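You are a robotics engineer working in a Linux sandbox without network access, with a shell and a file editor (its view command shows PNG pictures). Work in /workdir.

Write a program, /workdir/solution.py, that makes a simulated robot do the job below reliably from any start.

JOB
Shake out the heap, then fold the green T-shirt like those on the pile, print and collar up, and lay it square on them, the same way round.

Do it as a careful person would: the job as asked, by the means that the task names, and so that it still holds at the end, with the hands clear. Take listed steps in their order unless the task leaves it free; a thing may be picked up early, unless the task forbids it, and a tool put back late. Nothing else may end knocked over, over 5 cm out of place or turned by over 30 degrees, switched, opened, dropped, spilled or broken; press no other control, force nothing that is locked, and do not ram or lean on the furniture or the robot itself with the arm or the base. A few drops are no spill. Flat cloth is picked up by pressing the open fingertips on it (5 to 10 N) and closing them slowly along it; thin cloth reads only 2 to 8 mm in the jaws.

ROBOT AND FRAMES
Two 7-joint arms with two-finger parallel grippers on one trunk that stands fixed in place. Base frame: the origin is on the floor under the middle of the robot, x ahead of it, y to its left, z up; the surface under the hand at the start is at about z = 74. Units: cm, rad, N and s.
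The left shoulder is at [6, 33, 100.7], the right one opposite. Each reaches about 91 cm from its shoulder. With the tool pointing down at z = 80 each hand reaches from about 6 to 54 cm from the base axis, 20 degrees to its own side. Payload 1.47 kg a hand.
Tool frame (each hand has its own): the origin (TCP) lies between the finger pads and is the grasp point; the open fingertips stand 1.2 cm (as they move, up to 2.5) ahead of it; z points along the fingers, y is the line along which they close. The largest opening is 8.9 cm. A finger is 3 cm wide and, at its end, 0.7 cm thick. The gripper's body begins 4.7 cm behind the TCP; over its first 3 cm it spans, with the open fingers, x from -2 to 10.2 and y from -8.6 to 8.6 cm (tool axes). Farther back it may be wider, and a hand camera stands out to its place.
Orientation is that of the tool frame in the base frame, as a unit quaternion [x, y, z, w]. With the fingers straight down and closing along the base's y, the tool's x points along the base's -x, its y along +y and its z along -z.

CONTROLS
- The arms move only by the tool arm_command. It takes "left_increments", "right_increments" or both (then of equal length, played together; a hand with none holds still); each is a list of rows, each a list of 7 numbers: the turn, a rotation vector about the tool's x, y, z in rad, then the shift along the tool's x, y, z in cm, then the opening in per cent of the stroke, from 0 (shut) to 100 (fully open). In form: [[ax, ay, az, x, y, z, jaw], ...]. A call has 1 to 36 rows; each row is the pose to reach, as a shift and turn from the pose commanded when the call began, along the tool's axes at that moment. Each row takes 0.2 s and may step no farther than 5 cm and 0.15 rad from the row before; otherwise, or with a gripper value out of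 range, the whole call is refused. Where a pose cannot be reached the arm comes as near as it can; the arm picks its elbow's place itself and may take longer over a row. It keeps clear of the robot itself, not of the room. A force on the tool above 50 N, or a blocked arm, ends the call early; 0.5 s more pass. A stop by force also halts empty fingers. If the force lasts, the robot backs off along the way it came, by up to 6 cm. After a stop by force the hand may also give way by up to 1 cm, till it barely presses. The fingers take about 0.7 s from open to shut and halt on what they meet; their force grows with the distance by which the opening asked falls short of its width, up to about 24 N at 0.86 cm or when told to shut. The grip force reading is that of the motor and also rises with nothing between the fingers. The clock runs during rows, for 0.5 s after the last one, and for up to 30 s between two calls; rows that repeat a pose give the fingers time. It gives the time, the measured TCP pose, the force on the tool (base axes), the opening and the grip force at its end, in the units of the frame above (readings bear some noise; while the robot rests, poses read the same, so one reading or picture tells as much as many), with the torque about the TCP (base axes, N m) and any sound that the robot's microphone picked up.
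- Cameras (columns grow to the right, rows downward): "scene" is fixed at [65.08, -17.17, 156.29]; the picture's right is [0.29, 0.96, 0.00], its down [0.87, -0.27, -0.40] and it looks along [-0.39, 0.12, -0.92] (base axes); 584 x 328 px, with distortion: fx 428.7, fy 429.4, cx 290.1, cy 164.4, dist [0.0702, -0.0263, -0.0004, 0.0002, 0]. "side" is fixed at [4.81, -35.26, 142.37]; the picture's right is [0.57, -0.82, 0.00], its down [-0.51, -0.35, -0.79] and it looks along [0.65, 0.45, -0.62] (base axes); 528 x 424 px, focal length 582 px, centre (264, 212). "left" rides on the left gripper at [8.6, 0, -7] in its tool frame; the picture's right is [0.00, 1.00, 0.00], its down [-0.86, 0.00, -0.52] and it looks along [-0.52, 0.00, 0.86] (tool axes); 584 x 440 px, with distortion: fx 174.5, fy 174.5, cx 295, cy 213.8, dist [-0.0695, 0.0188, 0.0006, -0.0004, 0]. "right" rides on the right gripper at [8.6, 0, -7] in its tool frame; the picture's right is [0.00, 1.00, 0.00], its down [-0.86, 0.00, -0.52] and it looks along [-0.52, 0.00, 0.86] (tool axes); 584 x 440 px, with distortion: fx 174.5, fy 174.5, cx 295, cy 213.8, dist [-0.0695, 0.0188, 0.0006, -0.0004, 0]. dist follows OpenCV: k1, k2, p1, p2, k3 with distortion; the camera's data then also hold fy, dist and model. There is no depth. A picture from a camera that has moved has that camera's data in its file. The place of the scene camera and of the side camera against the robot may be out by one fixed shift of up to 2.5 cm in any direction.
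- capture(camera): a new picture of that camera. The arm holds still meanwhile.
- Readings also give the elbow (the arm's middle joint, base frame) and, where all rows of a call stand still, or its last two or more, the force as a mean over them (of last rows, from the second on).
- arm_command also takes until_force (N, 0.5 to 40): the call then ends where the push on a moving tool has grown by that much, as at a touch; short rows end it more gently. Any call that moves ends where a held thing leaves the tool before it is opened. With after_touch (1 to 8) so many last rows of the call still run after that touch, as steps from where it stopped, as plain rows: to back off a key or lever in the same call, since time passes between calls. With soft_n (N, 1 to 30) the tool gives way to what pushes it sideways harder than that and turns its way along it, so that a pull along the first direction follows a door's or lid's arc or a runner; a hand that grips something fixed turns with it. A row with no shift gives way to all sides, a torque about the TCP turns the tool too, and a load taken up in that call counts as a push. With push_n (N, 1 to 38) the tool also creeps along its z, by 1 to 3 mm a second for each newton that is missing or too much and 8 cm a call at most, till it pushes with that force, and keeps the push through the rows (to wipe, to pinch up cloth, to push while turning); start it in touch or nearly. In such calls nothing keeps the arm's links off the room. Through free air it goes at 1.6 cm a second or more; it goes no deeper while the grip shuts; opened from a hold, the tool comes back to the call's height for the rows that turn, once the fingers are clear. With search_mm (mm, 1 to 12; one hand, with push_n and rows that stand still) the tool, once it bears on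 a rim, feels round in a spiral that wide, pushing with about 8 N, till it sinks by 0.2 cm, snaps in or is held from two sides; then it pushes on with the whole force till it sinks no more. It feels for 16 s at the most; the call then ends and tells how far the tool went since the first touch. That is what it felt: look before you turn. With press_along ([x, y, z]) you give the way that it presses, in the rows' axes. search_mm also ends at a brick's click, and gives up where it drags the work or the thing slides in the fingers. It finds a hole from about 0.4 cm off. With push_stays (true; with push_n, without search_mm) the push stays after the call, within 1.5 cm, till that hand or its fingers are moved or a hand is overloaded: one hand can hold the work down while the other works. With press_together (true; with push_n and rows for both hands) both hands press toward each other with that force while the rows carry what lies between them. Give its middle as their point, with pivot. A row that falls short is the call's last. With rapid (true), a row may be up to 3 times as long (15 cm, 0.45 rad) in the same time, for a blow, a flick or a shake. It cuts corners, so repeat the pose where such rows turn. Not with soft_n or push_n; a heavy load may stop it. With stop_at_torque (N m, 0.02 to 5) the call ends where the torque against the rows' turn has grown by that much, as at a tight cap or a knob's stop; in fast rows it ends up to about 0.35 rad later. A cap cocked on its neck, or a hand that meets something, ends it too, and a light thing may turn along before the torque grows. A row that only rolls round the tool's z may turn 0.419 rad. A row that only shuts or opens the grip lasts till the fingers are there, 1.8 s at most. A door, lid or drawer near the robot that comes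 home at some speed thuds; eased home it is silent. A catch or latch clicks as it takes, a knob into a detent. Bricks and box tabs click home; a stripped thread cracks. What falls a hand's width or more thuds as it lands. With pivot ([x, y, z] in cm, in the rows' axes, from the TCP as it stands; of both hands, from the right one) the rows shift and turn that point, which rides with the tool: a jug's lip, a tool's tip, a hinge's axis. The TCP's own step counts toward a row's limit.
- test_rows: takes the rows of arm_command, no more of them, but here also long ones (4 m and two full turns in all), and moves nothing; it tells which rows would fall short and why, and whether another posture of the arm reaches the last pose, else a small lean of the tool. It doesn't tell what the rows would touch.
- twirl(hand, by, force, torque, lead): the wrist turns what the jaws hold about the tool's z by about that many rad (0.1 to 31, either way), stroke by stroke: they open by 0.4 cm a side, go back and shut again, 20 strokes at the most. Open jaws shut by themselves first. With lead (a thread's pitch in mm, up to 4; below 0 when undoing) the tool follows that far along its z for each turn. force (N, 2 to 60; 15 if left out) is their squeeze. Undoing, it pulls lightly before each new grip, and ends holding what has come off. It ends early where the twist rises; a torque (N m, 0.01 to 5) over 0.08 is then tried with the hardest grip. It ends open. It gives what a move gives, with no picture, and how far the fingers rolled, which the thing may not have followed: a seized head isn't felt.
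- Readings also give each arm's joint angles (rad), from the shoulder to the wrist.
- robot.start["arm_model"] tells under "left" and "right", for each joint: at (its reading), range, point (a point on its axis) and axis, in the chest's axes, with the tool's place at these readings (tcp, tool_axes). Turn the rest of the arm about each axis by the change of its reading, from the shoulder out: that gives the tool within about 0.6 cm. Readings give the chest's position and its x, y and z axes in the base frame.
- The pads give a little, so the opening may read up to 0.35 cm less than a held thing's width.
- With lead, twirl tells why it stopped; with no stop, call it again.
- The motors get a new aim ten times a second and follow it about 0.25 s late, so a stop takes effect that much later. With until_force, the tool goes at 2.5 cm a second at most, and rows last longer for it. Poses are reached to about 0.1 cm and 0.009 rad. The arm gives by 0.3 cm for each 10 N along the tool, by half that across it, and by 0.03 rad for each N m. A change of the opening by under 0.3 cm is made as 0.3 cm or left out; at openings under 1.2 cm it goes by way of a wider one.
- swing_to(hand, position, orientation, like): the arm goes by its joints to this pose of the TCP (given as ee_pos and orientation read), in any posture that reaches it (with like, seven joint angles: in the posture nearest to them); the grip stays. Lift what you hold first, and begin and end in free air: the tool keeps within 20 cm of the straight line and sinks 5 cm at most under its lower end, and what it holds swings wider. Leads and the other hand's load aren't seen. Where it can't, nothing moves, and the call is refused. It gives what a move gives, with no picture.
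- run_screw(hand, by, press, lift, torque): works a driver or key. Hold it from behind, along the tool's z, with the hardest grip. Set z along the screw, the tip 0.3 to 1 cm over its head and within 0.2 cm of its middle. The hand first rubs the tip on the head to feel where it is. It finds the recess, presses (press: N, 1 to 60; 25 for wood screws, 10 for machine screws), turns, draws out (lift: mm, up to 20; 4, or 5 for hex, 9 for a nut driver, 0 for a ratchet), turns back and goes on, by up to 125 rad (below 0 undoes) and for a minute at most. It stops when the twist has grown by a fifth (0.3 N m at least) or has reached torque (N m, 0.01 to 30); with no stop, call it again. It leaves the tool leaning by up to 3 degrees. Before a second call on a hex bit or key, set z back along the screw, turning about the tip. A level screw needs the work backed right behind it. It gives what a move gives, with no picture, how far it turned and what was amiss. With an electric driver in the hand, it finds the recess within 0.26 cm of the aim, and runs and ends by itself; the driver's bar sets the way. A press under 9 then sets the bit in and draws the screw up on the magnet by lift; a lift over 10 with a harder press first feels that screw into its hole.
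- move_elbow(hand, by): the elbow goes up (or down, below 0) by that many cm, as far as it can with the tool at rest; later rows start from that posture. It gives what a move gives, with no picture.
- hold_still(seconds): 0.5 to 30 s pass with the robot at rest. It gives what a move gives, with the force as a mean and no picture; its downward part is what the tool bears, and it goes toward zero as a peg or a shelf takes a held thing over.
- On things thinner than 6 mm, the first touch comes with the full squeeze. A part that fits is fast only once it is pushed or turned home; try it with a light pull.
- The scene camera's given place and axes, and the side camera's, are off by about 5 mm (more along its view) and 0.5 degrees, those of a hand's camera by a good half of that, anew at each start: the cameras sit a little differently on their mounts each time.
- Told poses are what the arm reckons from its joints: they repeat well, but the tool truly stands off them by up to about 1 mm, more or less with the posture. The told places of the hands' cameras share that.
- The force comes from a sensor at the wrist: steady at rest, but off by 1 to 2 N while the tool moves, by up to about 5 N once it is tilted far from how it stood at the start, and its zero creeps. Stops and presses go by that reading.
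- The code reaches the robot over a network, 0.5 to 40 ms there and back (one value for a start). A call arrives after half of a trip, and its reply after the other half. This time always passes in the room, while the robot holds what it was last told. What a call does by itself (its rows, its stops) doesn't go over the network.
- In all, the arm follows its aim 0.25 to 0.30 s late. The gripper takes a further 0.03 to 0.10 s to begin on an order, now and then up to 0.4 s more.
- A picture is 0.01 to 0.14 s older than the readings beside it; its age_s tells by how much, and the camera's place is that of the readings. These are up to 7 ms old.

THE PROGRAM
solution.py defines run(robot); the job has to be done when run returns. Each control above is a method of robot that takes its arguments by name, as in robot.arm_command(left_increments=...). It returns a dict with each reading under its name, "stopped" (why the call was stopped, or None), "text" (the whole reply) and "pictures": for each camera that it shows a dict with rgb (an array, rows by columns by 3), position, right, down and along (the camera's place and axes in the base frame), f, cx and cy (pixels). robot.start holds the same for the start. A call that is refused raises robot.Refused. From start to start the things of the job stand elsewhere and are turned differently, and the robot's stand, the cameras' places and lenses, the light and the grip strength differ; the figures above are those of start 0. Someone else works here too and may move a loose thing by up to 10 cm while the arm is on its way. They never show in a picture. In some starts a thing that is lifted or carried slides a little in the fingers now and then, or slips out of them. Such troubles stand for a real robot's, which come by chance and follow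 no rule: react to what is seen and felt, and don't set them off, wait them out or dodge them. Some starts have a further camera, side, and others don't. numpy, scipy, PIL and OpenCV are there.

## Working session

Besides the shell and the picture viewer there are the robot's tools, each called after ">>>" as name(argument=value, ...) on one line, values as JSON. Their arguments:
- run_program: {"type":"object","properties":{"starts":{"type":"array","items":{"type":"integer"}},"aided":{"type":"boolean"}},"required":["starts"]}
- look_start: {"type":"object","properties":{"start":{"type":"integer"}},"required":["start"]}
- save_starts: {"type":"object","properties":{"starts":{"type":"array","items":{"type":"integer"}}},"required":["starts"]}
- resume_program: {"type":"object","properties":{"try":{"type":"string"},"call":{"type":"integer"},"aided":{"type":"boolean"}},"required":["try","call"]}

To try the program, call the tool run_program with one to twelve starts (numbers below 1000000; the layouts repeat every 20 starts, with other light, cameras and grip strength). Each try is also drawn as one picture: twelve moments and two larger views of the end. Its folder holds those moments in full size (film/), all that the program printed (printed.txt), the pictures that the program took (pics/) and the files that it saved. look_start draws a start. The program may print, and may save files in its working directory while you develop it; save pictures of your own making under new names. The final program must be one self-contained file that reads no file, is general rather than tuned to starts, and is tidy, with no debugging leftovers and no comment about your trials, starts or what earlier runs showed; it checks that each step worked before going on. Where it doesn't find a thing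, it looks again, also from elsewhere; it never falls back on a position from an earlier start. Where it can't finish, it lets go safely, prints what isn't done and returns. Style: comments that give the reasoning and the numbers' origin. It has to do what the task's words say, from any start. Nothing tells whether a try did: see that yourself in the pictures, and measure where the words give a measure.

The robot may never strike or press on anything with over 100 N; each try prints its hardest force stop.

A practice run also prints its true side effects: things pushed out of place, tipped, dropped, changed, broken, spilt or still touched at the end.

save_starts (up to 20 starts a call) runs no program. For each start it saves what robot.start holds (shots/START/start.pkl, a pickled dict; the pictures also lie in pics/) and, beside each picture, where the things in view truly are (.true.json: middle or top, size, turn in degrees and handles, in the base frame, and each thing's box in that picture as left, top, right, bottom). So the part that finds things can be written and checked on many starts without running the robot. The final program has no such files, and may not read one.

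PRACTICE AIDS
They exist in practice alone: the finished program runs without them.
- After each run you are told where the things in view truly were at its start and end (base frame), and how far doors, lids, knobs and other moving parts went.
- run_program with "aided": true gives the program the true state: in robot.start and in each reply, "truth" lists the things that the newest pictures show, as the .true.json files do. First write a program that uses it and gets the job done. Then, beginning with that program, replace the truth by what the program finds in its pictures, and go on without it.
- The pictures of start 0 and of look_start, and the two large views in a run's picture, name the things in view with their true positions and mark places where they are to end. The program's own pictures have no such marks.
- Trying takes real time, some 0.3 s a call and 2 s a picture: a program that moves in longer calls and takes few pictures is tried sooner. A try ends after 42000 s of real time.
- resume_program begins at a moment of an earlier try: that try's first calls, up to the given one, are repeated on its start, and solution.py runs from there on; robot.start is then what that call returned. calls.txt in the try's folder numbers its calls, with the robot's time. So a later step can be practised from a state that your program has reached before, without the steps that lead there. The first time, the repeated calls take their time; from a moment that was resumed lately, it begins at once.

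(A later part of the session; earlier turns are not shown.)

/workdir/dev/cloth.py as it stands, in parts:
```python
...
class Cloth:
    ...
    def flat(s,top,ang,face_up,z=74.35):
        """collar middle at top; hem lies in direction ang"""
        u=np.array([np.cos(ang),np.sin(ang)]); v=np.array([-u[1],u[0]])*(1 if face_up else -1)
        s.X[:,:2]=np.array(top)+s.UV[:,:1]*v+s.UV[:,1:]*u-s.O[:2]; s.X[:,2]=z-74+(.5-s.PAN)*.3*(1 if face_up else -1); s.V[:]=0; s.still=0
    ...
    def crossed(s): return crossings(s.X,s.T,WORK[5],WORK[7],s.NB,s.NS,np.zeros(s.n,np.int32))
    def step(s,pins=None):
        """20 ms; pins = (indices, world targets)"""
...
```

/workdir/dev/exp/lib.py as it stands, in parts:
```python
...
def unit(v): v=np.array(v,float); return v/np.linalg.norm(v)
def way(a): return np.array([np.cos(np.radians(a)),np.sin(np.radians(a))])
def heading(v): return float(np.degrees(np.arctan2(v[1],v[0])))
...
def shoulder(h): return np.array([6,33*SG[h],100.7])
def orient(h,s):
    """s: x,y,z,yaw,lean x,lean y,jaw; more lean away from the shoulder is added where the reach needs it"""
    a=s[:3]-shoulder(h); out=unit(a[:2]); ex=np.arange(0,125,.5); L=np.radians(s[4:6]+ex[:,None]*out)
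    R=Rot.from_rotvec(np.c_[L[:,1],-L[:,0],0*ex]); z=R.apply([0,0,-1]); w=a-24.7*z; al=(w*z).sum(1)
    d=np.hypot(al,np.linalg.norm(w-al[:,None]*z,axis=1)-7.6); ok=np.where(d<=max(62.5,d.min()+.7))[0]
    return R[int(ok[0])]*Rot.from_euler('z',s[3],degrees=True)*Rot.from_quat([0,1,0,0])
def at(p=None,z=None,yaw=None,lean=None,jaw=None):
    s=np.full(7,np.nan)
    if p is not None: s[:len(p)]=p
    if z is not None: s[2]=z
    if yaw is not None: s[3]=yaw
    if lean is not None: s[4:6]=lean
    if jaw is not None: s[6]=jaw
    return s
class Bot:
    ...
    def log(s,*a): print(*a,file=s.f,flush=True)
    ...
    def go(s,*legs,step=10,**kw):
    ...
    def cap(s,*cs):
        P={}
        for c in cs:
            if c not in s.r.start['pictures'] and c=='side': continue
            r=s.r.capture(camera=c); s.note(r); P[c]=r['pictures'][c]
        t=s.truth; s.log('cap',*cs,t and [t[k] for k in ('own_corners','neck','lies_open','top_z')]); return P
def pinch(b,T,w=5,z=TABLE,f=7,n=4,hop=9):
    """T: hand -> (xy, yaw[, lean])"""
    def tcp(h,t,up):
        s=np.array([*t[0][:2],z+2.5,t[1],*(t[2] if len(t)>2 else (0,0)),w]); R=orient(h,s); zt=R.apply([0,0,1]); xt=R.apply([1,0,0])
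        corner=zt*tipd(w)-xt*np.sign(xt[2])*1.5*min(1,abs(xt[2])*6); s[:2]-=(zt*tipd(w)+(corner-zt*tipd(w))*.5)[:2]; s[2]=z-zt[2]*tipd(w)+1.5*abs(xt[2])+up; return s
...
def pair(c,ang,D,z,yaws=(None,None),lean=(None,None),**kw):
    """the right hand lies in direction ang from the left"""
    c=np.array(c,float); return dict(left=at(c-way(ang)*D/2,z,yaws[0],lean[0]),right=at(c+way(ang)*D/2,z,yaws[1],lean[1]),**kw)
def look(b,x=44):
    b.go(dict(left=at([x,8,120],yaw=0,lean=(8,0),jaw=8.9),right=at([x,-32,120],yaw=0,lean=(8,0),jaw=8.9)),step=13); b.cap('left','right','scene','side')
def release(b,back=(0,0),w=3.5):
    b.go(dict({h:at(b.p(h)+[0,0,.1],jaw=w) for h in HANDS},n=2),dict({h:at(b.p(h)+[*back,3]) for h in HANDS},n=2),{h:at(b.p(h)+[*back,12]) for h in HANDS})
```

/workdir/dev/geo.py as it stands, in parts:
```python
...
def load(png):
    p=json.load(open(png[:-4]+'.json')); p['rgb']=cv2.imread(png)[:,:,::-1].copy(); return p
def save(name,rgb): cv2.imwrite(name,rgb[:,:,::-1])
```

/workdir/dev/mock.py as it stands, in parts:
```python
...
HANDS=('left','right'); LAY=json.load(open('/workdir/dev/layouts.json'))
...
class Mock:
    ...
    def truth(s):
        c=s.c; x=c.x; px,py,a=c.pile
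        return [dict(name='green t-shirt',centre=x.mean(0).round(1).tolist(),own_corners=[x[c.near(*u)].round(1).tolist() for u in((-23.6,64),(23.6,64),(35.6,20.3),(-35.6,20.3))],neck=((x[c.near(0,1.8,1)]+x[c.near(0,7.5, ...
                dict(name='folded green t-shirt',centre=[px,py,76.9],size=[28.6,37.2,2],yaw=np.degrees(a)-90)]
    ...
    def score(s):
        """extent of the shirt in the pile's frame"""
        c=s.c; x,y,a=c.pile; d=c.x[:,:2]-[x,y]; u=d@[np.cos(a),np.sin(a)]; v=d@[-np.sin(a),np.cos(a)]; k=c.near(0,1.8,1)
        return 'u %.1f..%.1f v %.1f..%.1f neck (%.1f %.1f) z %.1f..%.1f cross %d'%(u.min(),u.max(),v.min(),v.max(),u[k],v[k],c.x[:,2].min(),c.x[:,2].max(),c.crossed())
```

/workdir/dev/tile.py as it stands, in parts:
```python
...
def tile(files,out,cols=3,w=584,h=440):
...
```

View /workdir/view/jF.jpg

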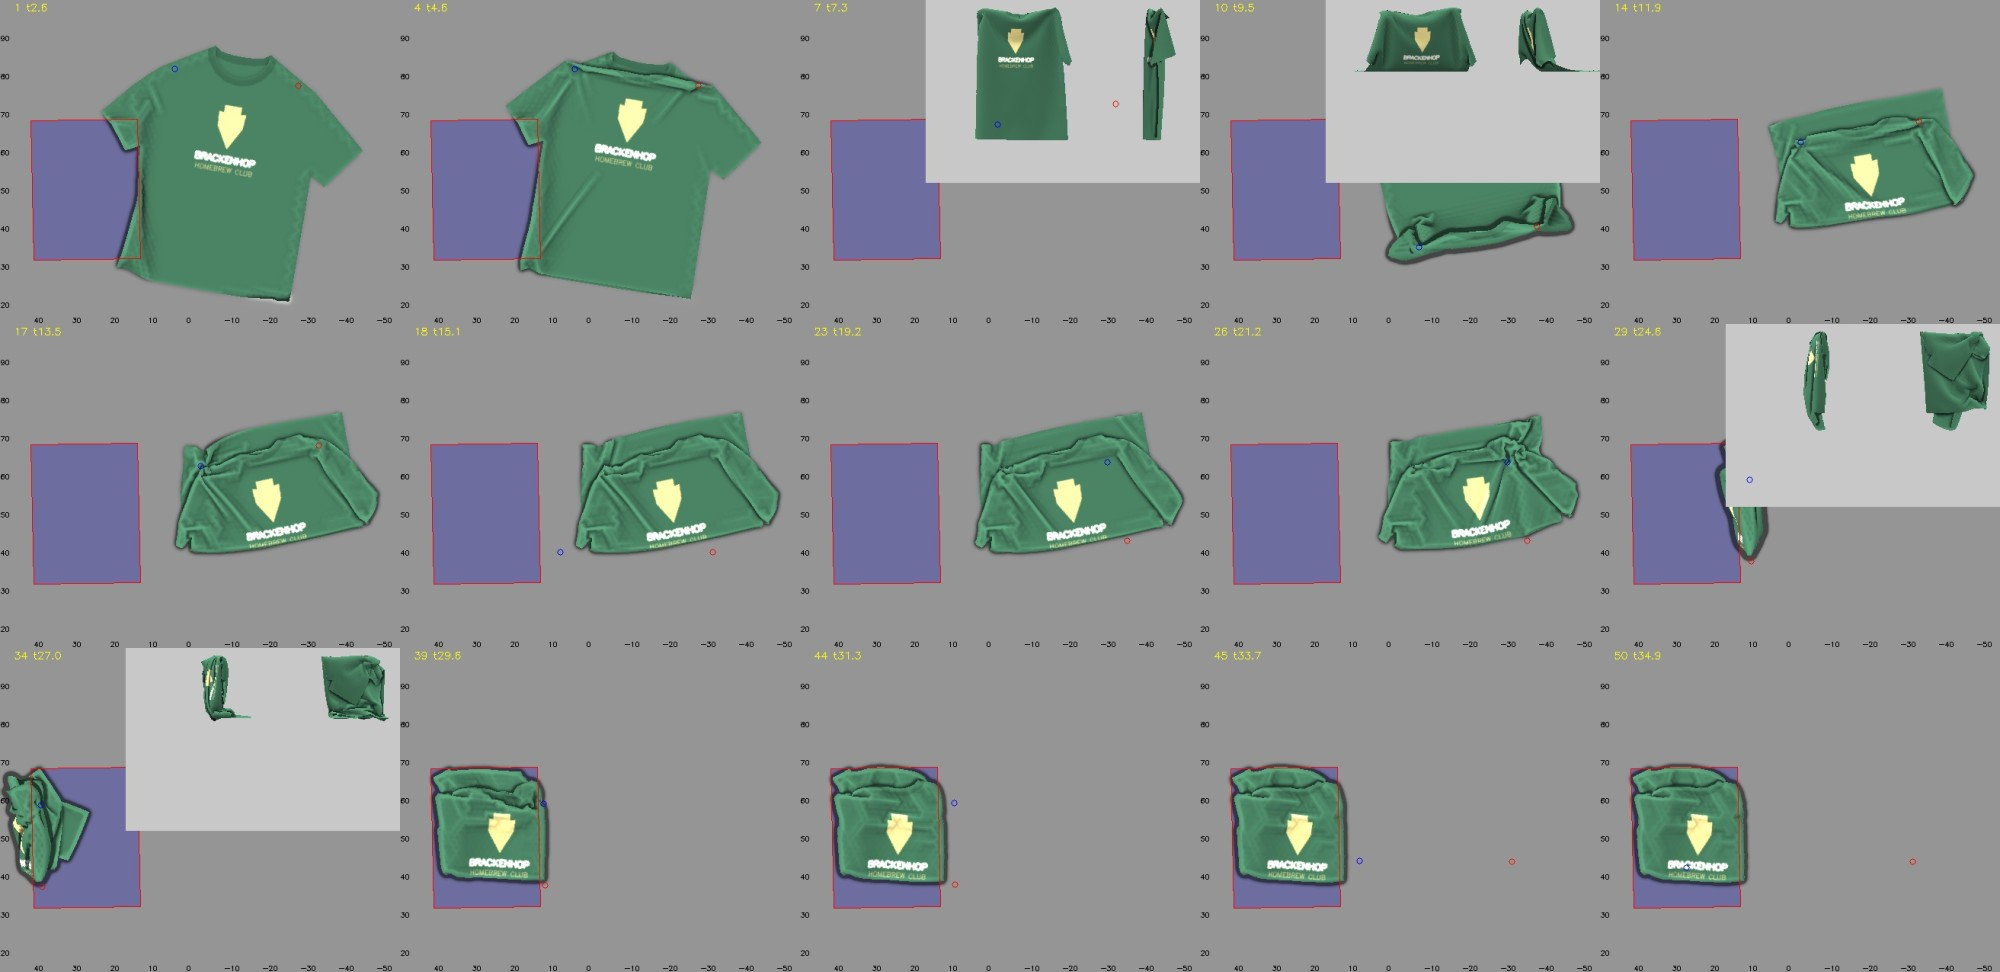

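```bash
cd /workdir/dev; python3 - <<'EOF'
s=open('exp/lib.py').read()
s=s.replace('''def at(p=None''','''def reach_lean(h,p,yaw):
    """the least lean about the closing line that brings p within reach"""
    d=way(yaw); d=d*np.sign(d@(np.array(p[:2])-shoulder(h)[:2]))
    for t in range(0,46):
        z=np.r_[d*np.sin(np.radians(t)),-np.cos(np.radians(t))]; w=np.array(p)-shoulder(h)-24.7*z; al=w@z
        if np.hypot(al,np.linalg.norm(w-al*z)-7.6)<62: break
    return d*t
def at(p=None''')
s=s.replace('''        s=np.array([*t[0][:2],z+2.5,t[1],*(t[2] if len(t)>2 else (0,0)),w])''','''        s=np.array([*t[0][:2],z+2.5,t[1],*(t[2] if len(t)>2 else reach_lean(h,[*t[0][:2],z+2.5],t[1])),w])''')
open('exp/lib.py','w').write(s)
EOF
cat > exp/j1.py <<'EOF'
def C(b): return np.array(b.truth['own_corners'])
def near(y,ref): return (y-ref+90)%180-90+ref
def unfold(b,V):
    c=C(b); d=unit(np.array(b.truth['centre'][:2])-c[2,:2])
    b.go(dict(left=at([32,30,112])))
    pinch(b,{'right':(c[2,:2]+1.5*d,near(heading(d)-90,-55))},w=5,z=TABLE+.5,hop=14)
    p=b.p('right'); az=-48; top=np.array([52,-18,163.])
    b.go(dict(right=at(z=100)),dict(right=at(top,yaw=0,lean=(0,0)),left=at([*(top[:2]-way(az)*24),99],yaw=az,lean=way(az)*V['pitch'],jaw=8.9),ease=True),dict(right=at(),n=3),step=13)
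    b.cap('left','scene','side')
    for k in range(3):
        c=C(b); t=c[np.argmin(c[:,2])]; b.log('hang',np.linalg.norm(t-top),np.argmin(c[:,2])); zt=orient('left',b.s['left']).apply([0,0,1])
        b.go(dict(left=at(t+[0,0,1.2]-zt*11,jaw=8.9))); b.cap('left')
        c=C(b); t=c[np.argmin(c[:,2])]; L=np.linalg.norm(t-top)
        b.go(dict(left=at(t+[0,0,V['above']+k*.7]+zt*.3),n=3)); b.cap('left','side'); b.go(dict(left=at(b.p('left')+[0,0,.1],jaw=0),n=4)); b.cap('left')
        if b.last['left_grip_width']>1.5: b.go(dict(left=at(jaw=0)))
        if b.last['left_grip_width']>.1: break
    D=L-V['slack']; y0=-43+D/2
    if V['away']:
        b.go(dict(left=at([44,5,104],lean=way(az)*55),right=at([46,-32,146])),pair((38,y0),-90,D,120,(0,0),((0,0),(0,0))),dict(left=at(),n=2)); b.cap('left','right','scene','side')
        b.go(pair((48,y0),-90,D,112),pair((78,y0),-90,D,79),step=7)
    else:
        b.go(dict(left=at([52,5,104],lean=way(az)*55),right=at([56,-32,146])),pair((68,y0),-85,D,122,(0,0),((0,0),(0,0)),ease=True),dict(left=at(),n=2)); b.cap('left','right','scene','side')
        b.go(pair((60,y0),-85,D,113,(20,20)),pair((28,y0+1),-85,D,80,(40,50)),step=7)
    release(b); look(b)
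def hands_on(b,V,top,u,lat,mode,inside):
    """pinch both shoulders; returns the tool yaws as a function of the heading of the line between the hands"""
    v=np.array([-u[1],u[0]]); dep=(lat-7.3)*.576+inside
    P=sorted([(top+k*lat*v+dep*u) for k in (1,-1)],key=lambda t:-t[1]); ang=heading(P[1]-P[0])
    yaws={'len':lambda a:(a+165,a+15),'lat':lambda a:(a+270,a-90),'lat0':lambda a:(a+90,a+90)}[mode]
    pinch(b,dict(left=(P[0],yaws(ang)[0]),right=(P[1],yaws(ang)[1])),w=V['w1']); return yaws,(P[0]+P[1])/2,ang,dep
def shoulders(b,V):
    c=C(b)[:,:2]; n=np.array(b.truth['neck'][:2]); e=c[3]-n; f=c[2]-n; sg=np.sign(e[0]*f[1]-e[1]*f[0])
    u=way(heading(e)-sg*25+90*sg); lat=V['lat']; yaws,mid,ang,dep=hands_on(b,V,n-u*3.5,u,lat,V['mode'],V['inside'])
    D=2*lat+V['taut']; hold=lambda c,z,a=-90,ln=V['hl'],**k:pair(c,a,D,z,yaws(a),(way(a+90)*ln,)*2,**k)
    b.go({h:at(z=92) for h in HANDS},hold((46,-16),140,ease=True),step=12)
    b.go(*[hold((46+x,-16),z,step=15) for x,z in ((0,150),(0,150),(0,137),(0,137),(0,150),(0,150),(0,137),(0,137))],hold((46,-16),138,n=2)); b.cap('scene','side','left')
    th=V['th1']; e=way(th); end=np.array([81.,-14]); a=th-90
    b.go(hold(end-e*56,137,a,ease=True),hold(end-e*56,137,a,n=2),hold(end-e*48,128,a),hold(end-e*2,80,a,V['el']),hold(end,77,a,V['el']),step=8)
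    b.cap('left','right'); release(b); look(b,48)
def frame(b):
    c=C(b)[:,:2]; n=np.array(b.truth['neck'][:2]); u=unit((c[0]+c[1])/2-n); v=np.array([-u[1],u[0]])
    return n-u*3.5,u,v,v@(c[1]-c[0])>0
def zhalf(b,V):
    top,u,v,up=frame(b); lat=V['lat2']; yaws,mid,ang,dep=hands_on(b,V,top,u,lat,V['mode2'],V['inside2'])
    D=2*lat+V['taut2']; Lt=V['Lt']; th=V['thF']; e=way(th); a=th-90; fold=np.array(V['cF'])-e*Lt/2; Lh=64-dep; Lb=64-Lt; T=Lt-dep
    hold=lambda s,z,ln=V['hl'],**k:pair(fold+e*s,a,D,TABLE+z,yaws(a),(e*ln,e*ln),**k)
    b.go(pair(mid+u*12,ang,D,102),hold(Lb-2,Lh+4,ease=True),hold(Lb-2,Lh+4,n=3),step=11); b.cap('scene','side')
    b.go(hold(Lb-7,Lh),hold(-V['over'],T+V['dh']),step=6); b.cap('scene','side','left')
    c=C(b)[:,:2]; hem=((c[0]+c[1])/2-fold)@e; s=hem+V['gap']-dep; b.log('hem',hem,s)
    b.go(hold(3,T-6),hold(s-3,7,V['el2']),hold(s,3,V['el2']),step=5); b.cap('scene','side')
    release(b); look(b,42)
    return th,
def tuck(b,V):
    top,u,v,up=frame(b); Lt=V['Lt']; m=top+u*Lt; D=2*V['lat3']; a=heading(-u)-90; yaws=lambda a:(a+180,a); H=64-Lt+2.5
    pinch(b,dict(left=(m-way(a)*D/2,yaws(a)[0]),right=(m+way(a)*D/2,yaws(a)[1])),w=5)
    hold=lambda s,z,**kw:pair(m-u*s,a,D,TABLE+z,yaws(a),((0,0),(0,0)),**kw)
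    b.go(hold(H*.25,H*.55),hold(H-9,H),hold(H-12,H+1),hold(0,8),hold(-V['pull'],3),step=5); b.cap('scene','side','left')
    release(b,u*1,3); look(b,42); return heading(-u),
def jfinal(b,V,th):
    c=C(b)[:,:2]; n=np.array(b.truth['neck'][:2]); e=way(th); r=way(th-90); top=n+e*3.5; h=(top-(c[0]+c[1])/2)@e; L=(64+h)/2-.6; W=V['W']
    v1=max(h+V['hin'],6); v2=L-V['fin']; D=v2-v1; b.log('j',top,h,L,D)
    yaws=lambda a:(a+V['yl'],a+V['yr'])
    pinch(b,dict(left=(top+r*W/2-e*v1,yaws(th)[0]),right=(top+r*W/2-e*v2,yaws(th)[1])),w=V['w4'])
    P=b.pile; pc=np.array(P['centre'][:2]); B=P['yaw']+90; eB=way(B); nrm=way(B+90); Z=77.3; off=L/2-(v1+v2)/2; edge=pc-nrm*W/2+eB*off; mid=top+r*W/2-e*(v1+v2)/2; D+=V['taut4']
    def hold(s,z,ll,lr,**k):
        t=np.radians([ll,lr]); c=[edge+nrm*(s-2.5*np.sin(x))+eB*g*D/2 for x,g in zip(t,(1,-1))]
        return dict({h:at(c[i],Z+z+2.5*np.cos(t[i]),yaws(B)[i],nrm*(ll,lr)[i]) for i,h in enumerate(HANDS)},**k)
    air=lambda c,a,z,**k:pair(c,a-180,D,z,yaws(a),((0,0),(0,0)),**k); H=V['H4']; q=mid-r*16
    b.go(air(mid-r*2,th,84),air(q,th,122),hold(V['s4']-6,H+4,0,45,ease=True),hold(V['s4']-6,H+4,0,45,n=3),step=9); b.cap('scene','side','left','right')
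    b.go(hold(V['s4'],H,0,50),hold(W+V['over4'],V['h4'],0,V['rollm']),step=5); b.cap('left','right','scene','side')
    b.go(hold(W-3,V['h4']-7,0,V['rollm']),hold(3,4,V['roll4']*.5,V['roll4']),hold(V['end4'],1.5,V['roll4'],V['roll4']),step=4); b.cap('left','right','scene','side')
    release(b,-nrm*3*V['roll4']/45,2.5); look(b); b.go(dict(left=at([*(pc-[8,0]),108]))); b.cap('left')
BASE=dict(pitch=75,above=1.2,slack=3,away=0,lat=13.9,mode='lat',inside=2,w1=5,taut=-.5,hl=40,el=28,th1=10,lat2=13.9,mode2='lat',inside2=2,taut2=-.5,Lt=35.5,thF=10,cF=(53,-18),over=2,dh=-1,gap=7.5,el2=15,lat3=21,pull=14,
 W=27.6,hin=1.8,fin=2.5,yl=180,yr=0,w4=5,taut4=0,H4=48,s4=4,over4=0,h4=26,rollm=60,roll4=30,end4=0)
EOF
cat > m1.py <<'EOF'
import sys,os,glob,numpy as np,pickle,time
sys.path.insert(0,'/workdir/dev')
from mock import *; from tile import tile
exec(open('/workdir/dev/exp/lib.py').read()); exec(open('/workdir/dev/exp/j1.py').read())
name=sys.argv[1]; n=int(sys.argv[2]); stages=sys.argv[3]; V=dict(BASE,**eval('dict(%s)'%(sys.argv[4] if len(sys.argv)>4 else ''))); out='/tmp/m/'+name
os.system('rm -rf '+out); os.makedirs(out); os.chdir(out)
def init(m):
    c=m.c
    if 'src' in V: c.X[:]=np.load('/tmp/m/%s.npy'%V['src'])
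    elif stages[0]=='u': c.flat((85,-8),np.pi,1) if V.get('up',0) else c.flat((85,-28),np.pi,0); c.X[:,2]+=4
    else: c.flat((87,-14),np.radians(190),1); c.X[:,2]+=4
    for k in range(60): c.step()
m=Mock(n,out,init=init,pics=False,**V.get('kw',{})); b=Bot(m); t0=time.time()
r=pickle.load(open('/tmp/m/%s.pkl'%V['src'],'rb')) if 'src' in V else None
for s in stages:
    if s=='u': unfold(b,V)
    if s=='s': shoulders(b,V)
    if s=='z': r=zhalf(b,V)
    if s=='t': r=tuck(b,V)
    if s=='j': jfinal(b,V,*r); print(m.score())
    pickle.dump(r,open('/tmp/m/%s_%s.pkl'%(name,s),'wb')); np.save('/tmp/m/%s_%s.npy'%(name,s),m.c.X)
print('sim %.0f real %.0f'%(m.t,time.time()-t0),'cross',m.c.crossed())
F=sorted(glob.glob('f*.jpg')); F=[F[i] for i in V['show'] if i<len(F)] if 'show' in V else F; tile([cv2.imread(f) for f in F],'/workdir/view/%s.jpg'%name,5,400,324)
EOF
python3 m1.py a 5 zj "show=(1,2,3,4,6,8,9,10,11,13)" > /tmp/a.log 2>&1 & python3 m1.py b 2 tj "show=(1,2,4,6,7,8,9,11)" > /tmp/b.log 2>&1; wait; cat /tmp/a.log /tmp/b.log; python3 -c "
import cv2,numpy as np
cv2.imwrite('/workdir/view/t.jpg',np.vstack([cv2.imread('/workdir/view/%s.jpg'%k) for k in 'ab']))"
```

```text
   grip (3.8, 'left', 'table', 11, [-13.6, 5.2], 5.3)
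   grip (3.8, 'right', 'table', 13, [13.3, 5.0], 5.3)
   !! t16.9 near right j5/j7 limit -0.1
   !! t20.8 near right j5/j7 limit -0.3
   !! t20.8 near arms -3.2
   grip (21.4, 'left', 'table', 35, [13.2, 32.8], 59.4)
   grip (21.4, 'right', 'table', 21, [19.2, 33.8], 7.2)
   !! t22.8 near right j5/j7 limit -0.3
   !! t22.8 near arms -2.7
   !! t26.6 near right j5/j7 limit -0.3
   !! t26.6 near arms 1.1
   !! t31.8 near right j5/j7 limit -0.3
   !! t33.5 near right j5/j7 limit -0.2
   !! t35.9 near right j5/j7 limit -0.1
u -15.5..17.2 v -19.3..13.8 neck (15.9 -3.3) z 74.1..83.3 cross 378
sim 37 real 97 cross 378
   grip (2.8, 'left', 'table', 13, [-20.8, 35.3], 5.5)
   grip (2.8, 'right', 'table', 13, [20.8, 35.3], 5.5)
   !! t11.9 near right j5/j7 limit -0.1
   !! t16.7 near right j5/j7 limit -0.4
   !! t16.7 near arms -0.3
   grip (17.3, 'left', 'table', 37, [13.4, 36.8], 55.7)
   grip (17.3, 'right', 'table', 37, [13.6, 35.8], 8.3)
   !! t18.7 near right j5/j7 limit -0.4
   !! t18.7 near arms 0.3
   !! t22.6 near right j5/j7 limit -0.3
   !! t27.8 near right j5/j7 limit -0.1
   !! t31.8 near right j5/j7 limit -0.1
u -18.2..14.3 v -17.7..14.4 neck (10.9 -2.4) z 76.8..83.7 cross 370
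sim 33 real 86 cross 370
```

View /workdir/view/t.jpg

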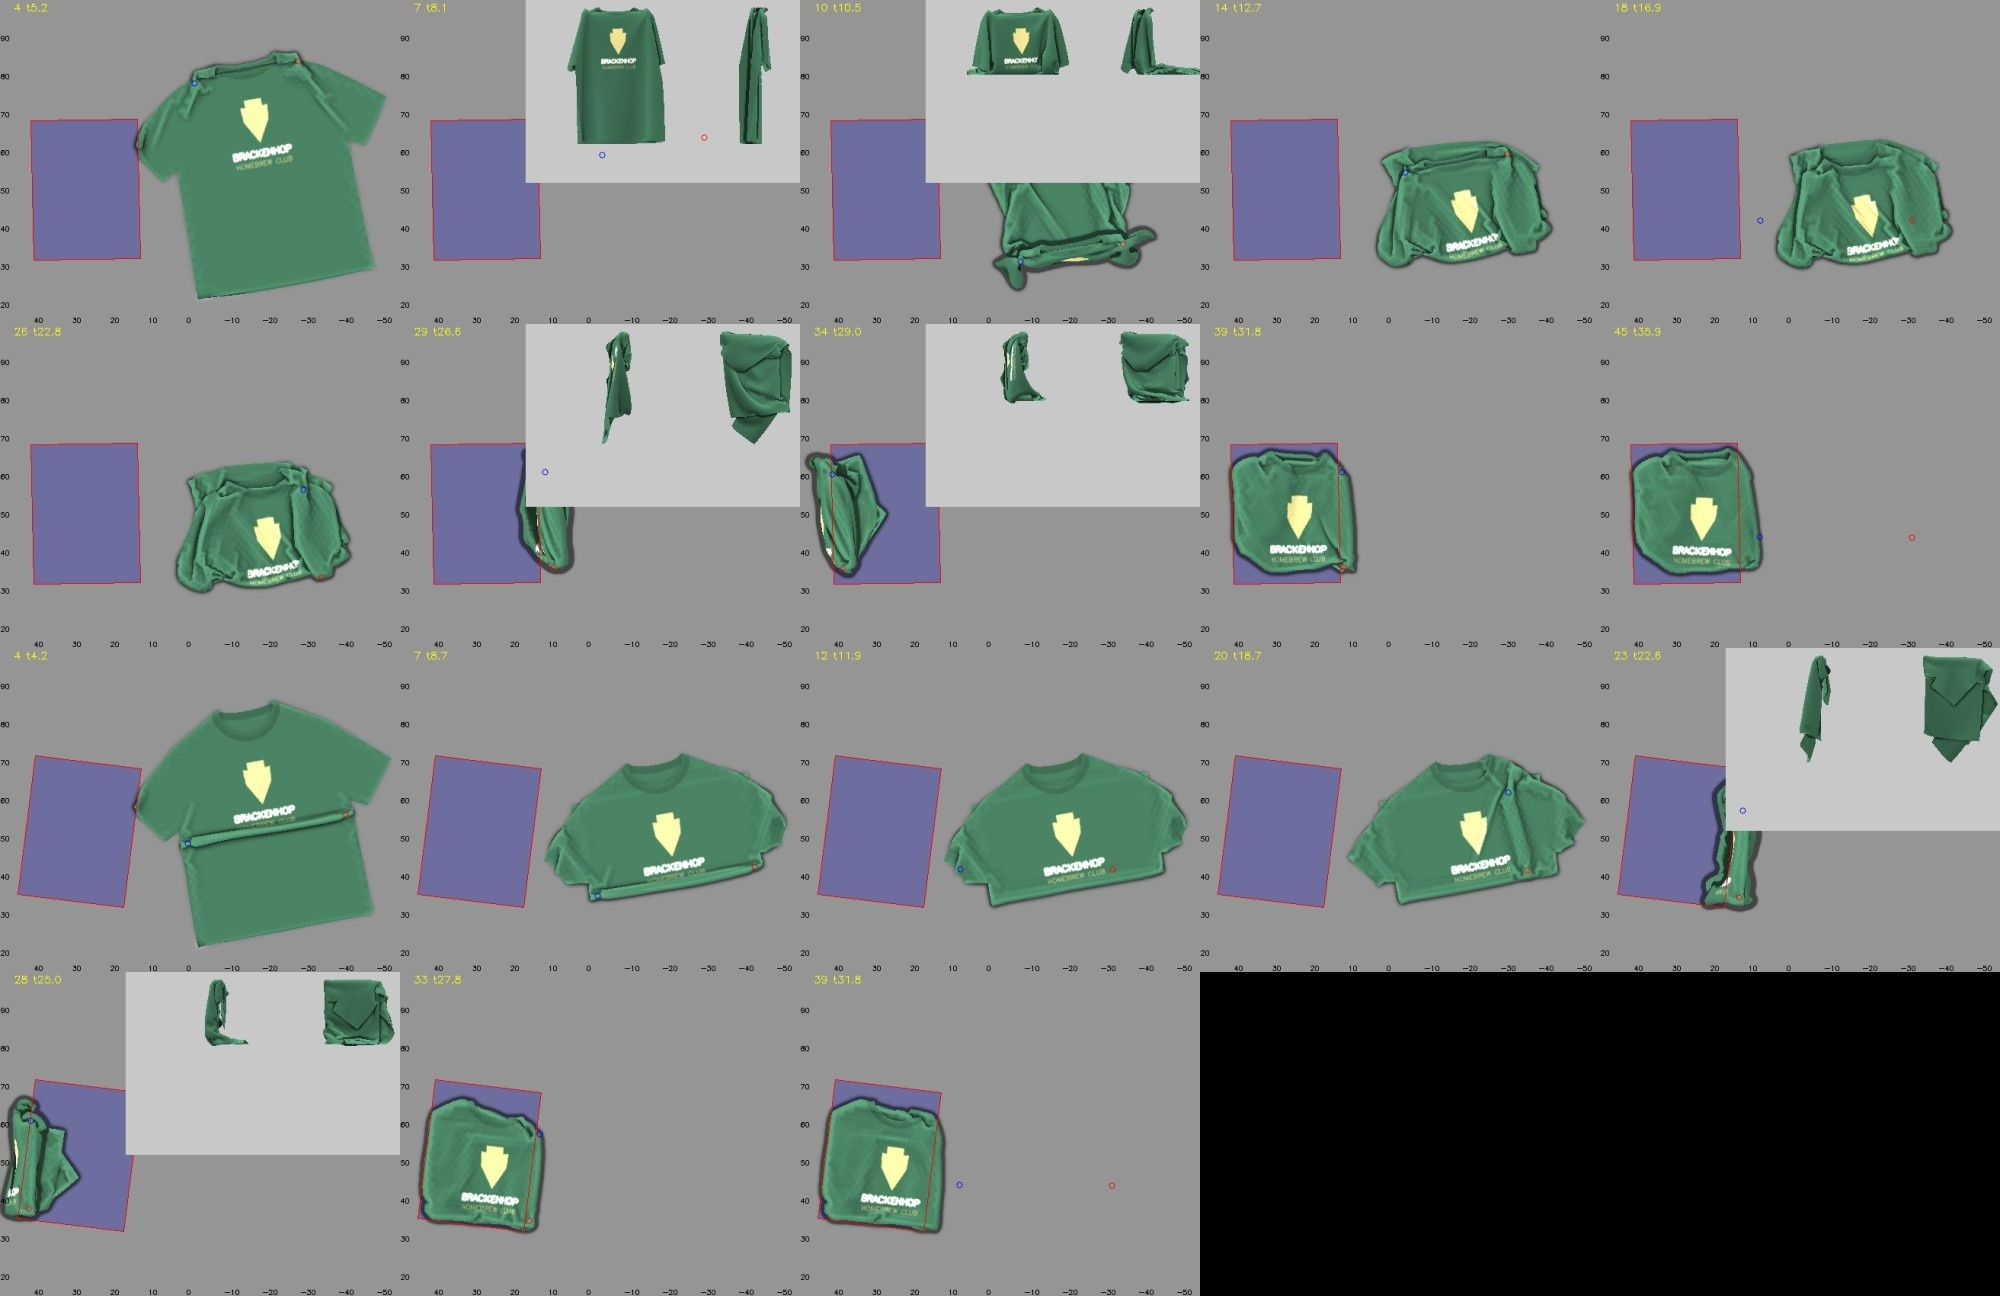

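```bash
cd /workdir; ls runs/005_start2/pics/*.png | xargs -n1 basename | tr '\n' ' '; cat dev/tile.py; cat runs/005_start2/log.txt | cut -c1-200 | tail -30
```

```text
000_left.png 000_right.png 000_scene.png 000_side.png 005_right.png 006_scene.png 008_left.png 009_scene.png 010_side.png 012_left.png 013_scene.png 014_side.png 018_left.png 019_scene.png 021_scene.png 022_side.png 023_left.png 024_right.png 026_scene.png 027_side.png 029_left.png 030_scene.png 031_side.png 035_left.png 036_scene.png 038_scene.png 039_side.png 040_left.png 041_right.png 043_scene.png 044_side.png 046_left.png 047_right.png 048_scene.png 049_side.png import sys,cv2,numpy as np,os
def tile(files,out,cols=3,w=584,h=440):
    ims=[]
    for f in files:
        im=cv2.imread(f) if isinstance(f,str) else f
        s=min(w/im.shape[1],h/im.shape[0]); im=cv2.resize(im,None,fx=s,fy=s,interpolation=cv2.INTER_AREA if s<1 else cv2.INTER_CUBIC)
        im=np.pad(im,((0,h-im.shape[0]),(0,w-im.shape[1]),(0,0)))
        if isinstance(f,str): cv2.putText(im,'/'.join(f.split('/')[-3:]).replace('/pics','').replace('.png',''),(4,14),0,.45,(0,255,255),1)
        ims.append(im)
    while len(ims)%cols: ims.append(np.zeros_like(ims[0]))
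    cv2.imwrite(out,np.vstack([np.hstack(ims[i:i+cols]) for i in range(0,len(ims),cols)]),[cv2.IMWRITE_JPEG_QUALITY,90])
if __name__=='__main__':
    c,w,h=map(int,sys.argv[1].split(','))
    tile(sys.argv[2:],'view/t.jpg',c,w,h)
go rows 11 {'rapid': True} real 90 t 22.6 dt 2.8  
     left [34.09, 21.22, 129.74] F[0.5, -2.5, -1.0] w0.49 g27.8 q[0.661, -0.948, 0.056, 2.159, -0.506, 1.253, -0.876] 
     right [34.15, -43.76, 130.14] F[0.2, 2.5, 0.4] w0.59 g15.1 q[0.354, -1.133, -0.321, 2.166, -0.375, 1.201, -1.522]
cap ('scene', 'side', 'left', 'right') {'centre': [36.5, -13.8, 114.1], 'own_corners': [[35.4, 21.8, 128.5], [32.7, -7.5, 99.9], [35.6, -43.8, 128.6], [34.9, 0.3, 84.3]], 'neck': [33.4, -33.9, 99.1], 
go rows 14 {'rapid': True} real 181 t 26.4 dt 3.8  
     left [82.05, 21.33, 81.39] F[0.0, -2.7, 0.4] w0.49 g27.9 q[0.29, 0.969, -0.19, 1.203, 0.136, 0.552, -1.454] 
     right [82.14, -44.32, 81.11] F[-0.5, 2.4, 1.2] w0.53 g28.0 q[2.63, -1.052, -2.583, 1.182, -0.63, 0.613, -1.435]
cap ('scene', 'side') {'centre': [72.2, -14.0, 75.4], 'own_corners': [[82.7, 21.9, 79.7], [57.8, -7.5, 75.7], [82.9, -44.4, 79.2], [43.6, 0.9, 74.2]], 'neck': [55.7, -34.3, 74.2], 'lies_open': 0.58, '
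go rows 10 {'rapid': True} real 122 t 29.5 dt 3.1  
     left [41.95, 9.96, 117.67] F[-0.6, 0.0, 0.1] w6.04 g0.1 q[0.529, -0.213, 0.073, 1.693, -0.066, 1.548, -2.543]
cap ('left', 'scene', 'side') {'centre': [72.4, -16.9, 74.8], 'own_corners': [[84.3, 19.0, 76.6], [57.8, -9.5, 75.7], [82.8, -44.5, 79.1], [44.5, 0.0, 74.3]], 'neck': [55.5, -35.9, 74.2], 'lies_open':
go rows 7 {'rapid': True} real 81 t 31.5 dt 2.0  
     left [46.24, -0.95, 76.88] F[0.0, 0.0, 0.1] w6.04 g0.1 q[0.602, 0.483, 0.101, 2.012, -0.077, 0.649, -1.358]
go rows 7 {'push_n': 7} real 273 t 40.0 dt 8.5  
     left [46.55, -1.16, 76.61] F[1.5, -0.7, 6.9] w0.49 g8.6 q[0.602, 0.497, 0.101, 2.002, -0.08, 0.641, -1.351]
cap ('left', 'scene') {'centre': [71.6, -16.3, 74.8], 'own_corners': [[83.9, 19.6, 76.6], [56.7, -9.0, 75.7], [82.8, -44.5, 79.1], [46.4, -1.2, 74.2]], 'neck': [55.3, -34.9, 74.3], 'lies_open': 0.58, 
go rows 12 {'rapid': True} real 92 t 43.4 dt 3.4  
     left [34.03, 10.62, 133.47] F[0.1, -0.7, -0.8] w0.43 g8.4 q[0.482, -0.682, 0.314, 1.873, -0.398, 1.293, -0.798] 
     right [33.93, -44.02, 133.82] F[0.8, 0.0, 0.1] w0.53 g28.2 q[1.993, 0.888, -3.058, 1.97, 0.805, 1.543, -2.454]
cap ('scene', 'side', 'left', 'right') {'centre': [36.5, -19.1, 114.4], 'own_corners': [[33.3, 2.3, 81.5], [39.7, -44.1, 85.4], [35.4, -44.1, 132.4], [35.9, 10.6, 131.8]], 'neck': [28.5, -19.1, 116.9]
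go rows 15 {'rapid': True} real 104 t 47.8 dt 4.4  
     left [84.88, 10.3, 82.24] F[0.0, 0.0, -0.7] w0.43 g8.5 q[0.297, 1.401, 0.08, 0.367, -0.253, 0.951, -1.18] 
     right [86.29, -43.96, 81.42] F[-0.5, 0.2, 0.4] w0.53 g27.9 q[0.14, 1.306, -0.785, 0.749, 0.998, 0.883, -2.056] 
     !! left hand out of reach, approached as far as the arm can: row 15 (row 15: the arm is stretched; short by 1.7 cm and 0.017 rad)
cap ('scene', 'side') {'centre': [72.6, -19.1, 75.2], 'own_corners': [[39.4, 2.4, 74.2], [44.8, -45.3, 74.2], [87.0, -44.0, 79.4], [85.9, 10.2, 80.0]], 'neck': [71.5, -19.2, 75.3], 'lies_open': 0.66, 
go rows 10 {'rapid': True} real 44 t 49.7 dt 1.9  
     left [84.65, 10.37, 87.21] F[-0.1, 0.0, 0.0] w5.97 g0.0 q[0.297, 1.319, 0.082, 0.377, -0.244, 1.021, -1.192] 
     right [86.31, -44.05, 89.38] F[0.0, -0.3, 1.0] w5.97 g0.0 q[0.098, 1.223, -0.798, 0.649, 0.918, 1.03, -1.981] 
     !! left hand out of reach, approached as far as the arm can: row 3 (row 3: the arm is stretched; short by 3.0 cm and 0.0 rad)
cap ('left', 'right', 'scene', 'side') {'centre': [72.5, -19.2, 74.7], 'own_corners': [[39.4, 2.4, 74.2], [44.8, -45.3, 74.2], [88.6, -47.1, 77.2], [81.8, 13.7, 76.4]], 'neck': [71.3, -19.2, 74.6], 'l
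```

```bash
cd /workdir; P=runs/005_start2/pics; python3 dev/tile.py 3,584,400 $P/021_scene.png $P/029_left.png $P/030_scene.png $P/038_scene.png $P/040_left.png $P/048_scene.png
```

```text
(no output)
```

View /workdir/view/t.jpg

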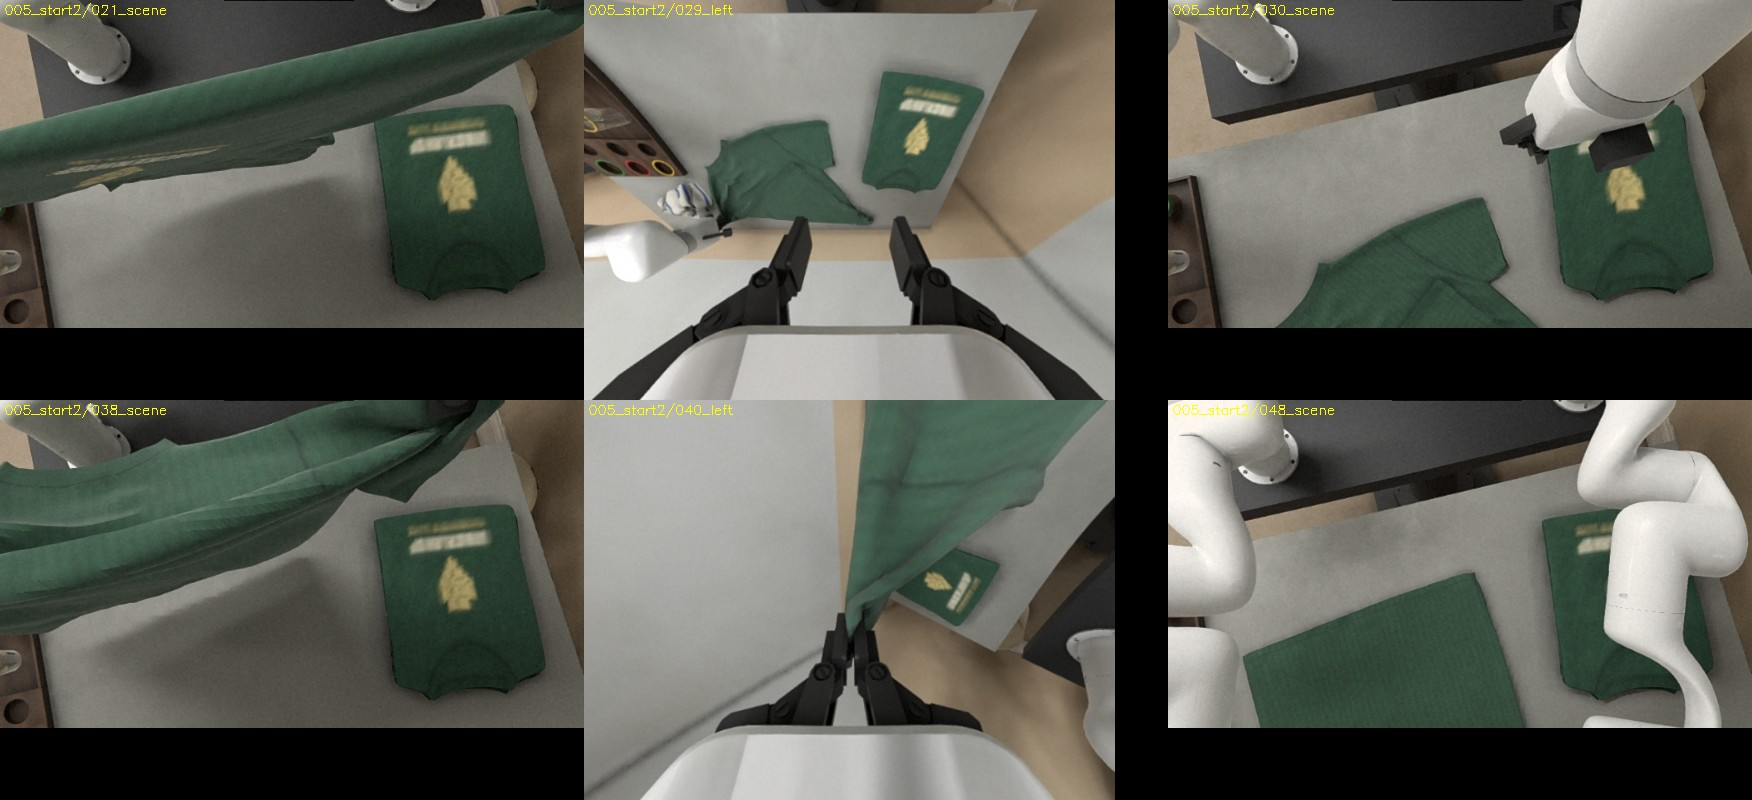

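```bash
cd /workdir; python3 -c "
import pickle
s=pickle.load(open('shots/0/start.pkl','rb'))
for h in ('left','right'): print(s['arm_model'][h]['range'])
"; grep -h -B1 -A3 "push_n" runs/005_start*/log.txt | cut -c1-170 | head -50; grep -h '!!' runs/00[45]*/log.txt | cut -c1-200 | sort | uniq | head -20
```

```text
[[-3.05433, 3.05433], [-2.02458, 2.05949], [-3.05433, 3.05433], [-0.05236, 3.15905], [-3.05433, 3.05433], [-1.65806, 3.10669], [-3.05433, 3.05433]]
[[-3.05433, 3.05433], [-2.02458, 2.05949], [-3.05433, 3.05433], [-0.05236, 3.15905], [-3.05433, 3.05433], [-1.65806, 3.10669], [-3.05433, 3.05433]]
     left [52.57, -0.23, 77.27] F[0.1, 0.2, 1.5] w6.01 g0.8 q[1.019, 0.649, -0.45, 1.798, 0.38, 0.775, -2.791]
go rows 7 {'push_n': 7} real 143 t 22.7 dt 3.5  
     left [52.65, -0.39, 77.3] F[0.0, -1.0, 6.3] w0.75 g13.3 q[1.012, 0.648, -0.442, 1.799, 0.379, 0.768, -2.794]
cap ('left', 'scene') {'centre': [52.0, -16.5, 76.9], 'own_corners': [[58.4, -18.0, 74.6], [54.5, -0.7, 76.0], [52.3, 1.0, 74.3], [55.7, -8.5, 74.1]], 'neck': [47.7, -2.1
go rows 3 {} real 87 t 24.5 dt 1.8  
--
     right [50.21, -22.16, 77.45] F[-0.3, 2.0, 8.9] w6.12 g3.2 q[-2.232, -0.997, 2.049, 1.735, -2.126, -1.08, -0.204]
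go rows 7 {'push_n': 7} real 374 t 44.1 dt 8.3  
     right [50.1, -22.08, 77.85] F[-0.9, 3.2, 7.1] w0.68 g11.6 q[-2.225, -0.997, 2.04, 1.731, -2.131, -1.093, -0.195]
cap ('right', 'scene') {'centre': [53.0, -14.1, 77.4], 'own_corners': [[52.1, -20.8, 74.1], [48.7, 6.1, 85.4], [49.5, 5.6, 81.2], [49.4, -24.8, 74.1]], 'neck': [49.7, 0.7
go rows 11 {'rapid': True} real 182 t 47.0 dt 2.9  
--
     right [45.38, -4.9, 78.35] F[0.4, -0.8, 7.2] w5.12 g1.5 q[1.246, 0.414, -0.627, 2.187, 0.396, 0.635, -0.951]
go rows 7 {'push_n': 7} real 349 t 12.3 dt 7.8  
     right [45.34, -4.92, 77.88] F[0.5, -1.3, 6.7] w0.12 g7.5 q[1.23, 0.424, -0.609, 2.187, 0.41, 0.63, -0.97]
cap ('right', 'scene') {'centre': [54.1, -6.9, 77.5], 'own_corners': [[64.0, -6.9, 74.4], [53.5, -9.6, 74.2], [62.8, 4.9, 75.1], [61.6, -13.7, 74.1]], 'neck': [43.6, -3.8
go rows 13 {'rapid': True} real 55 t 14.2 dt 1.9 STOP stopped in row 7 (right hand): the held thing left the tool; the commanded pose is now the measured one 
--
     left [51.6, -8.06, 77.6] F[-0.4, -0.5, 8.9] w6.12 g2.3 q[1.045, 0.749, -0.386, 1.597, 0.346, 0.853, -1.847]
go rows 7 {'push_n': 7} real 200 t 23.3 dt 4.0  
     left [51.41, -7.97, 77.76] F[-0.3, -0.4, 6.4] w0.72 g20.6 q[1.042, 0.742, -0.382, 1.599, 0.342, 0.862, -1.845]
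cap ('left', 'scene') {'centre': [49.4, -6.0, 76.3], 'own_corners': [[64.3, -7.4, 74.6], [53.0, -8.0, 74.1], [41.8, 10.6, 74.8], [55.1, -16.5, 74.1]], 'neck': [35.3, -5.2
go rows 3 {} real 170 t 25.9 dt 2.6  
--
     !! stops so far: 1, the hardest at 50 N
go rows 7 {'push_n': 7} real 150 t 38.3 dt 3.2  
     right [52.14, -13.66, 77.95] F[0.1, 1.4, 6.5] w0.88 g22.7 q[2.553, -0.723, -2.093, 2.073, -0.857, 0.85, -2.508] 
     !! stops so far: 1, the hardest at 50 N
cap ('right', 'scene') {'centre': [50.4, -8.1, 76.5], 'own_corners': [[55.3, -15.5, 76.6], [52.6, -15.7, 74.1], [53.6, -22.2, 74.5], [51.4, -18.9, 77.1]], 'neck': [45.5, 
--
     right [46.17, -14.13, 77.64] F[0.1, -0.2, 0.6] w5.97 g0.0 q[0.97, 0.298, -0.515, 2.339, 0.271, 0.559, -2.332]
go rows 7 {'push_n': 7} real 248 t 7.5 dt 4.1  
     right [46.27, -14.08, 77.14] F[0.2, 0.3, 6.4] w0.69 g17.5 q[0.956, 0.312, -0.499, 2.339, 0.284, 0.539, -2.34]
cap ('right', 'scene') {'centre': [52.5, -3.7, 78.2], 'own_corners': [[43.5, -4.0, 74.3], [54.1, -1.8, 74.2], [46.2, -14.3, 75.0], [46.1, 2.7, 74.1]], 'neck': [63.9, -6.7
go rows 13 {'rapid': True} real 88 t 10.7 dt 3.2  
--
     left [45.66, 4.16, 77.07] F[0.0, -0.3, 0.2] w5.97 g0.5 q[1.075, 0.433, -0.449, 2.149, 0.321, 0.63, -2.515]
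go rows 7 {'push_n': 7} real 121 t 19.8 dt 3.8  
     left [45.84, 4.01, 76.99] F[0.1, -1.0, 6.6] w0.53 g27.7 q[1.066, 0.435, -0.44, 2.15, 0.323, 0.613, -2.519]
cap ('left', 'scene') {'centre': [51.8, -21.3, 81.6], 'own_corners': [[46.5, 4.3, 75.2], [57.4, -17.6, 74.9], [47.9, -35.1, 105.4], [61.2, -4.3, 74.1]], 'neck': [46.0, -3
go rows 11 {'rapid': True} real 90 t 22.6 dt 2.8  
--
     left [46.24, -0.95, 76.88] F[0.0, 0.0, 0.1] w6.04 g0.1 q[0.602, 0.483, 0.101, 2.012, -0.077, 0.649, -1.358]
go rows 7 {'push_n': 7} real 273 t 40.0 dt 8.5  
     left [46.55, -1.16, 76.61] F[1.5, -0.7, 6.9] w0.49 g8.6 q[0.602, 0.497, 0.101, 2.002, -0.08, 0.641, -1.351]
cap ('left', 'scene') {'centre': [71.6, -16.3, 74.8], 'own_corners': [[83.9, 19.6, 76.6], [56.7, -9.0, 75.7], [82.8, -44.5, 79.1], [46.4, -1.2, 74.2]], 'neck': [55.3, -34
go rows 12 {'rapid': True} real 92 t 43.4 dt 3.4  
--
     right [46.1, -14.26, 77.81] F[-0.5, 0.1, -0.1] w4.96 g0.0 q[1.316, 0.389, -0.857, 2.325, 0.518, 0.62, -2.513]
go rows 7 {'push_n': 7} real 240 t 7.9 dt 3.8  
     !! left hand out of reach, approached as far as the arm can: row 1 (row 1: the arm is stretched; short by 4.4 cm and 0.0 rad) 
     !! left hand out of reach, approached as far as the arm can: row 1 (row 1: the arm is stretched; short by 5.4 cm and 0.0 rad)
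     !! left hand out of reach, approached as far as the arm can: row 10 (row 10: the arm would meet the other arm; short by 2.5 cm and 0.0 rad)
     !! left hand out of reach, approached as far as the arm can: row 14 (row 14: the arm is stretched; short by 3.8 cm and 0.017 rad) 
     !! left hand out of reach, approached as far as the arm can: row 15 (row 15: the arm is stretched; short by 1.7 cm and 0.017 rad)
     !! left hand out of reach, approached as far as the arm can: row 15 (row 15: the arm is stretched; short by 2.3 cm and 0.052 rad)
     !! left hand out of reach, approached as far as the arm can: row 2 (row 2: the arm is stretched; short by 1.0 cm and 0.0 rad) 
     !! left hand out of reach, approached as far as the arm can: row 2 (row 2: the arm is stretched; short by 2.2 cm and 0.0 rad) 
     !! left hand out of reach, approached as far as the arm can: row 26 (row 26: the arm is stretched; short by 1.2 cm and 0.0 rad)
     !! left hand out of reach, approached as far as the arm can: row 3 (row 3: the arm is stretched; short by 2.0 cm and 0.0 rad)
     !! left hand out of reach, approached as far as the arm can: row 3 (row 3: the arm is stretched; short by 3.0 cm and 0.0 rad)
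     !! left hand out of reach, approached as far as the arm can: row 4 (row 4: the arm would meet the other arm; short by 0.5 cm and 0.052 rad)
     !! left hand out of reach, approached as far as the arm can: row 5 (row 5: the arm is stretched; short by 1.2 cm and 0.017 rad)
     !! left hand out of reach, approached as far as the arm can: row 7 (row 7: the arm is stretched; short by 3.2 cm and 0.105 rad) 
     !! right hand out of reach, approached as far as the arm can: row 1 (row 1: joint 6 at its end (1 is at the shoulder); short by 4.2 cm and 0.017 rad)
     !! right hand out of reach, approached as far as the arm can: row 1 (row 1: the arm is stretched; short by 0.5 cm and 0.07 rad)
     !! right hand out of reach, approached as far as the arm can: row 1 (row 1: the arm is stretched; short by 4.2 cm and 0.0 rad)
     !! right hand out of reach, approached as far as the arm can: row 1 (row 1: the arm is stretched; short by 6.7 cm and 0.0 rad)
     !! right hand out of reach, approached as far as the arm can: row 1 (row 1: the arm is stretched; short by 7.4 cm and 0.227 rad)
     !! right hand out of reach, approached as far as the arm can: row 1 (row 1: the arm would meet the robot's body; short by 3.1 cm and 0.0 rad) 
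```

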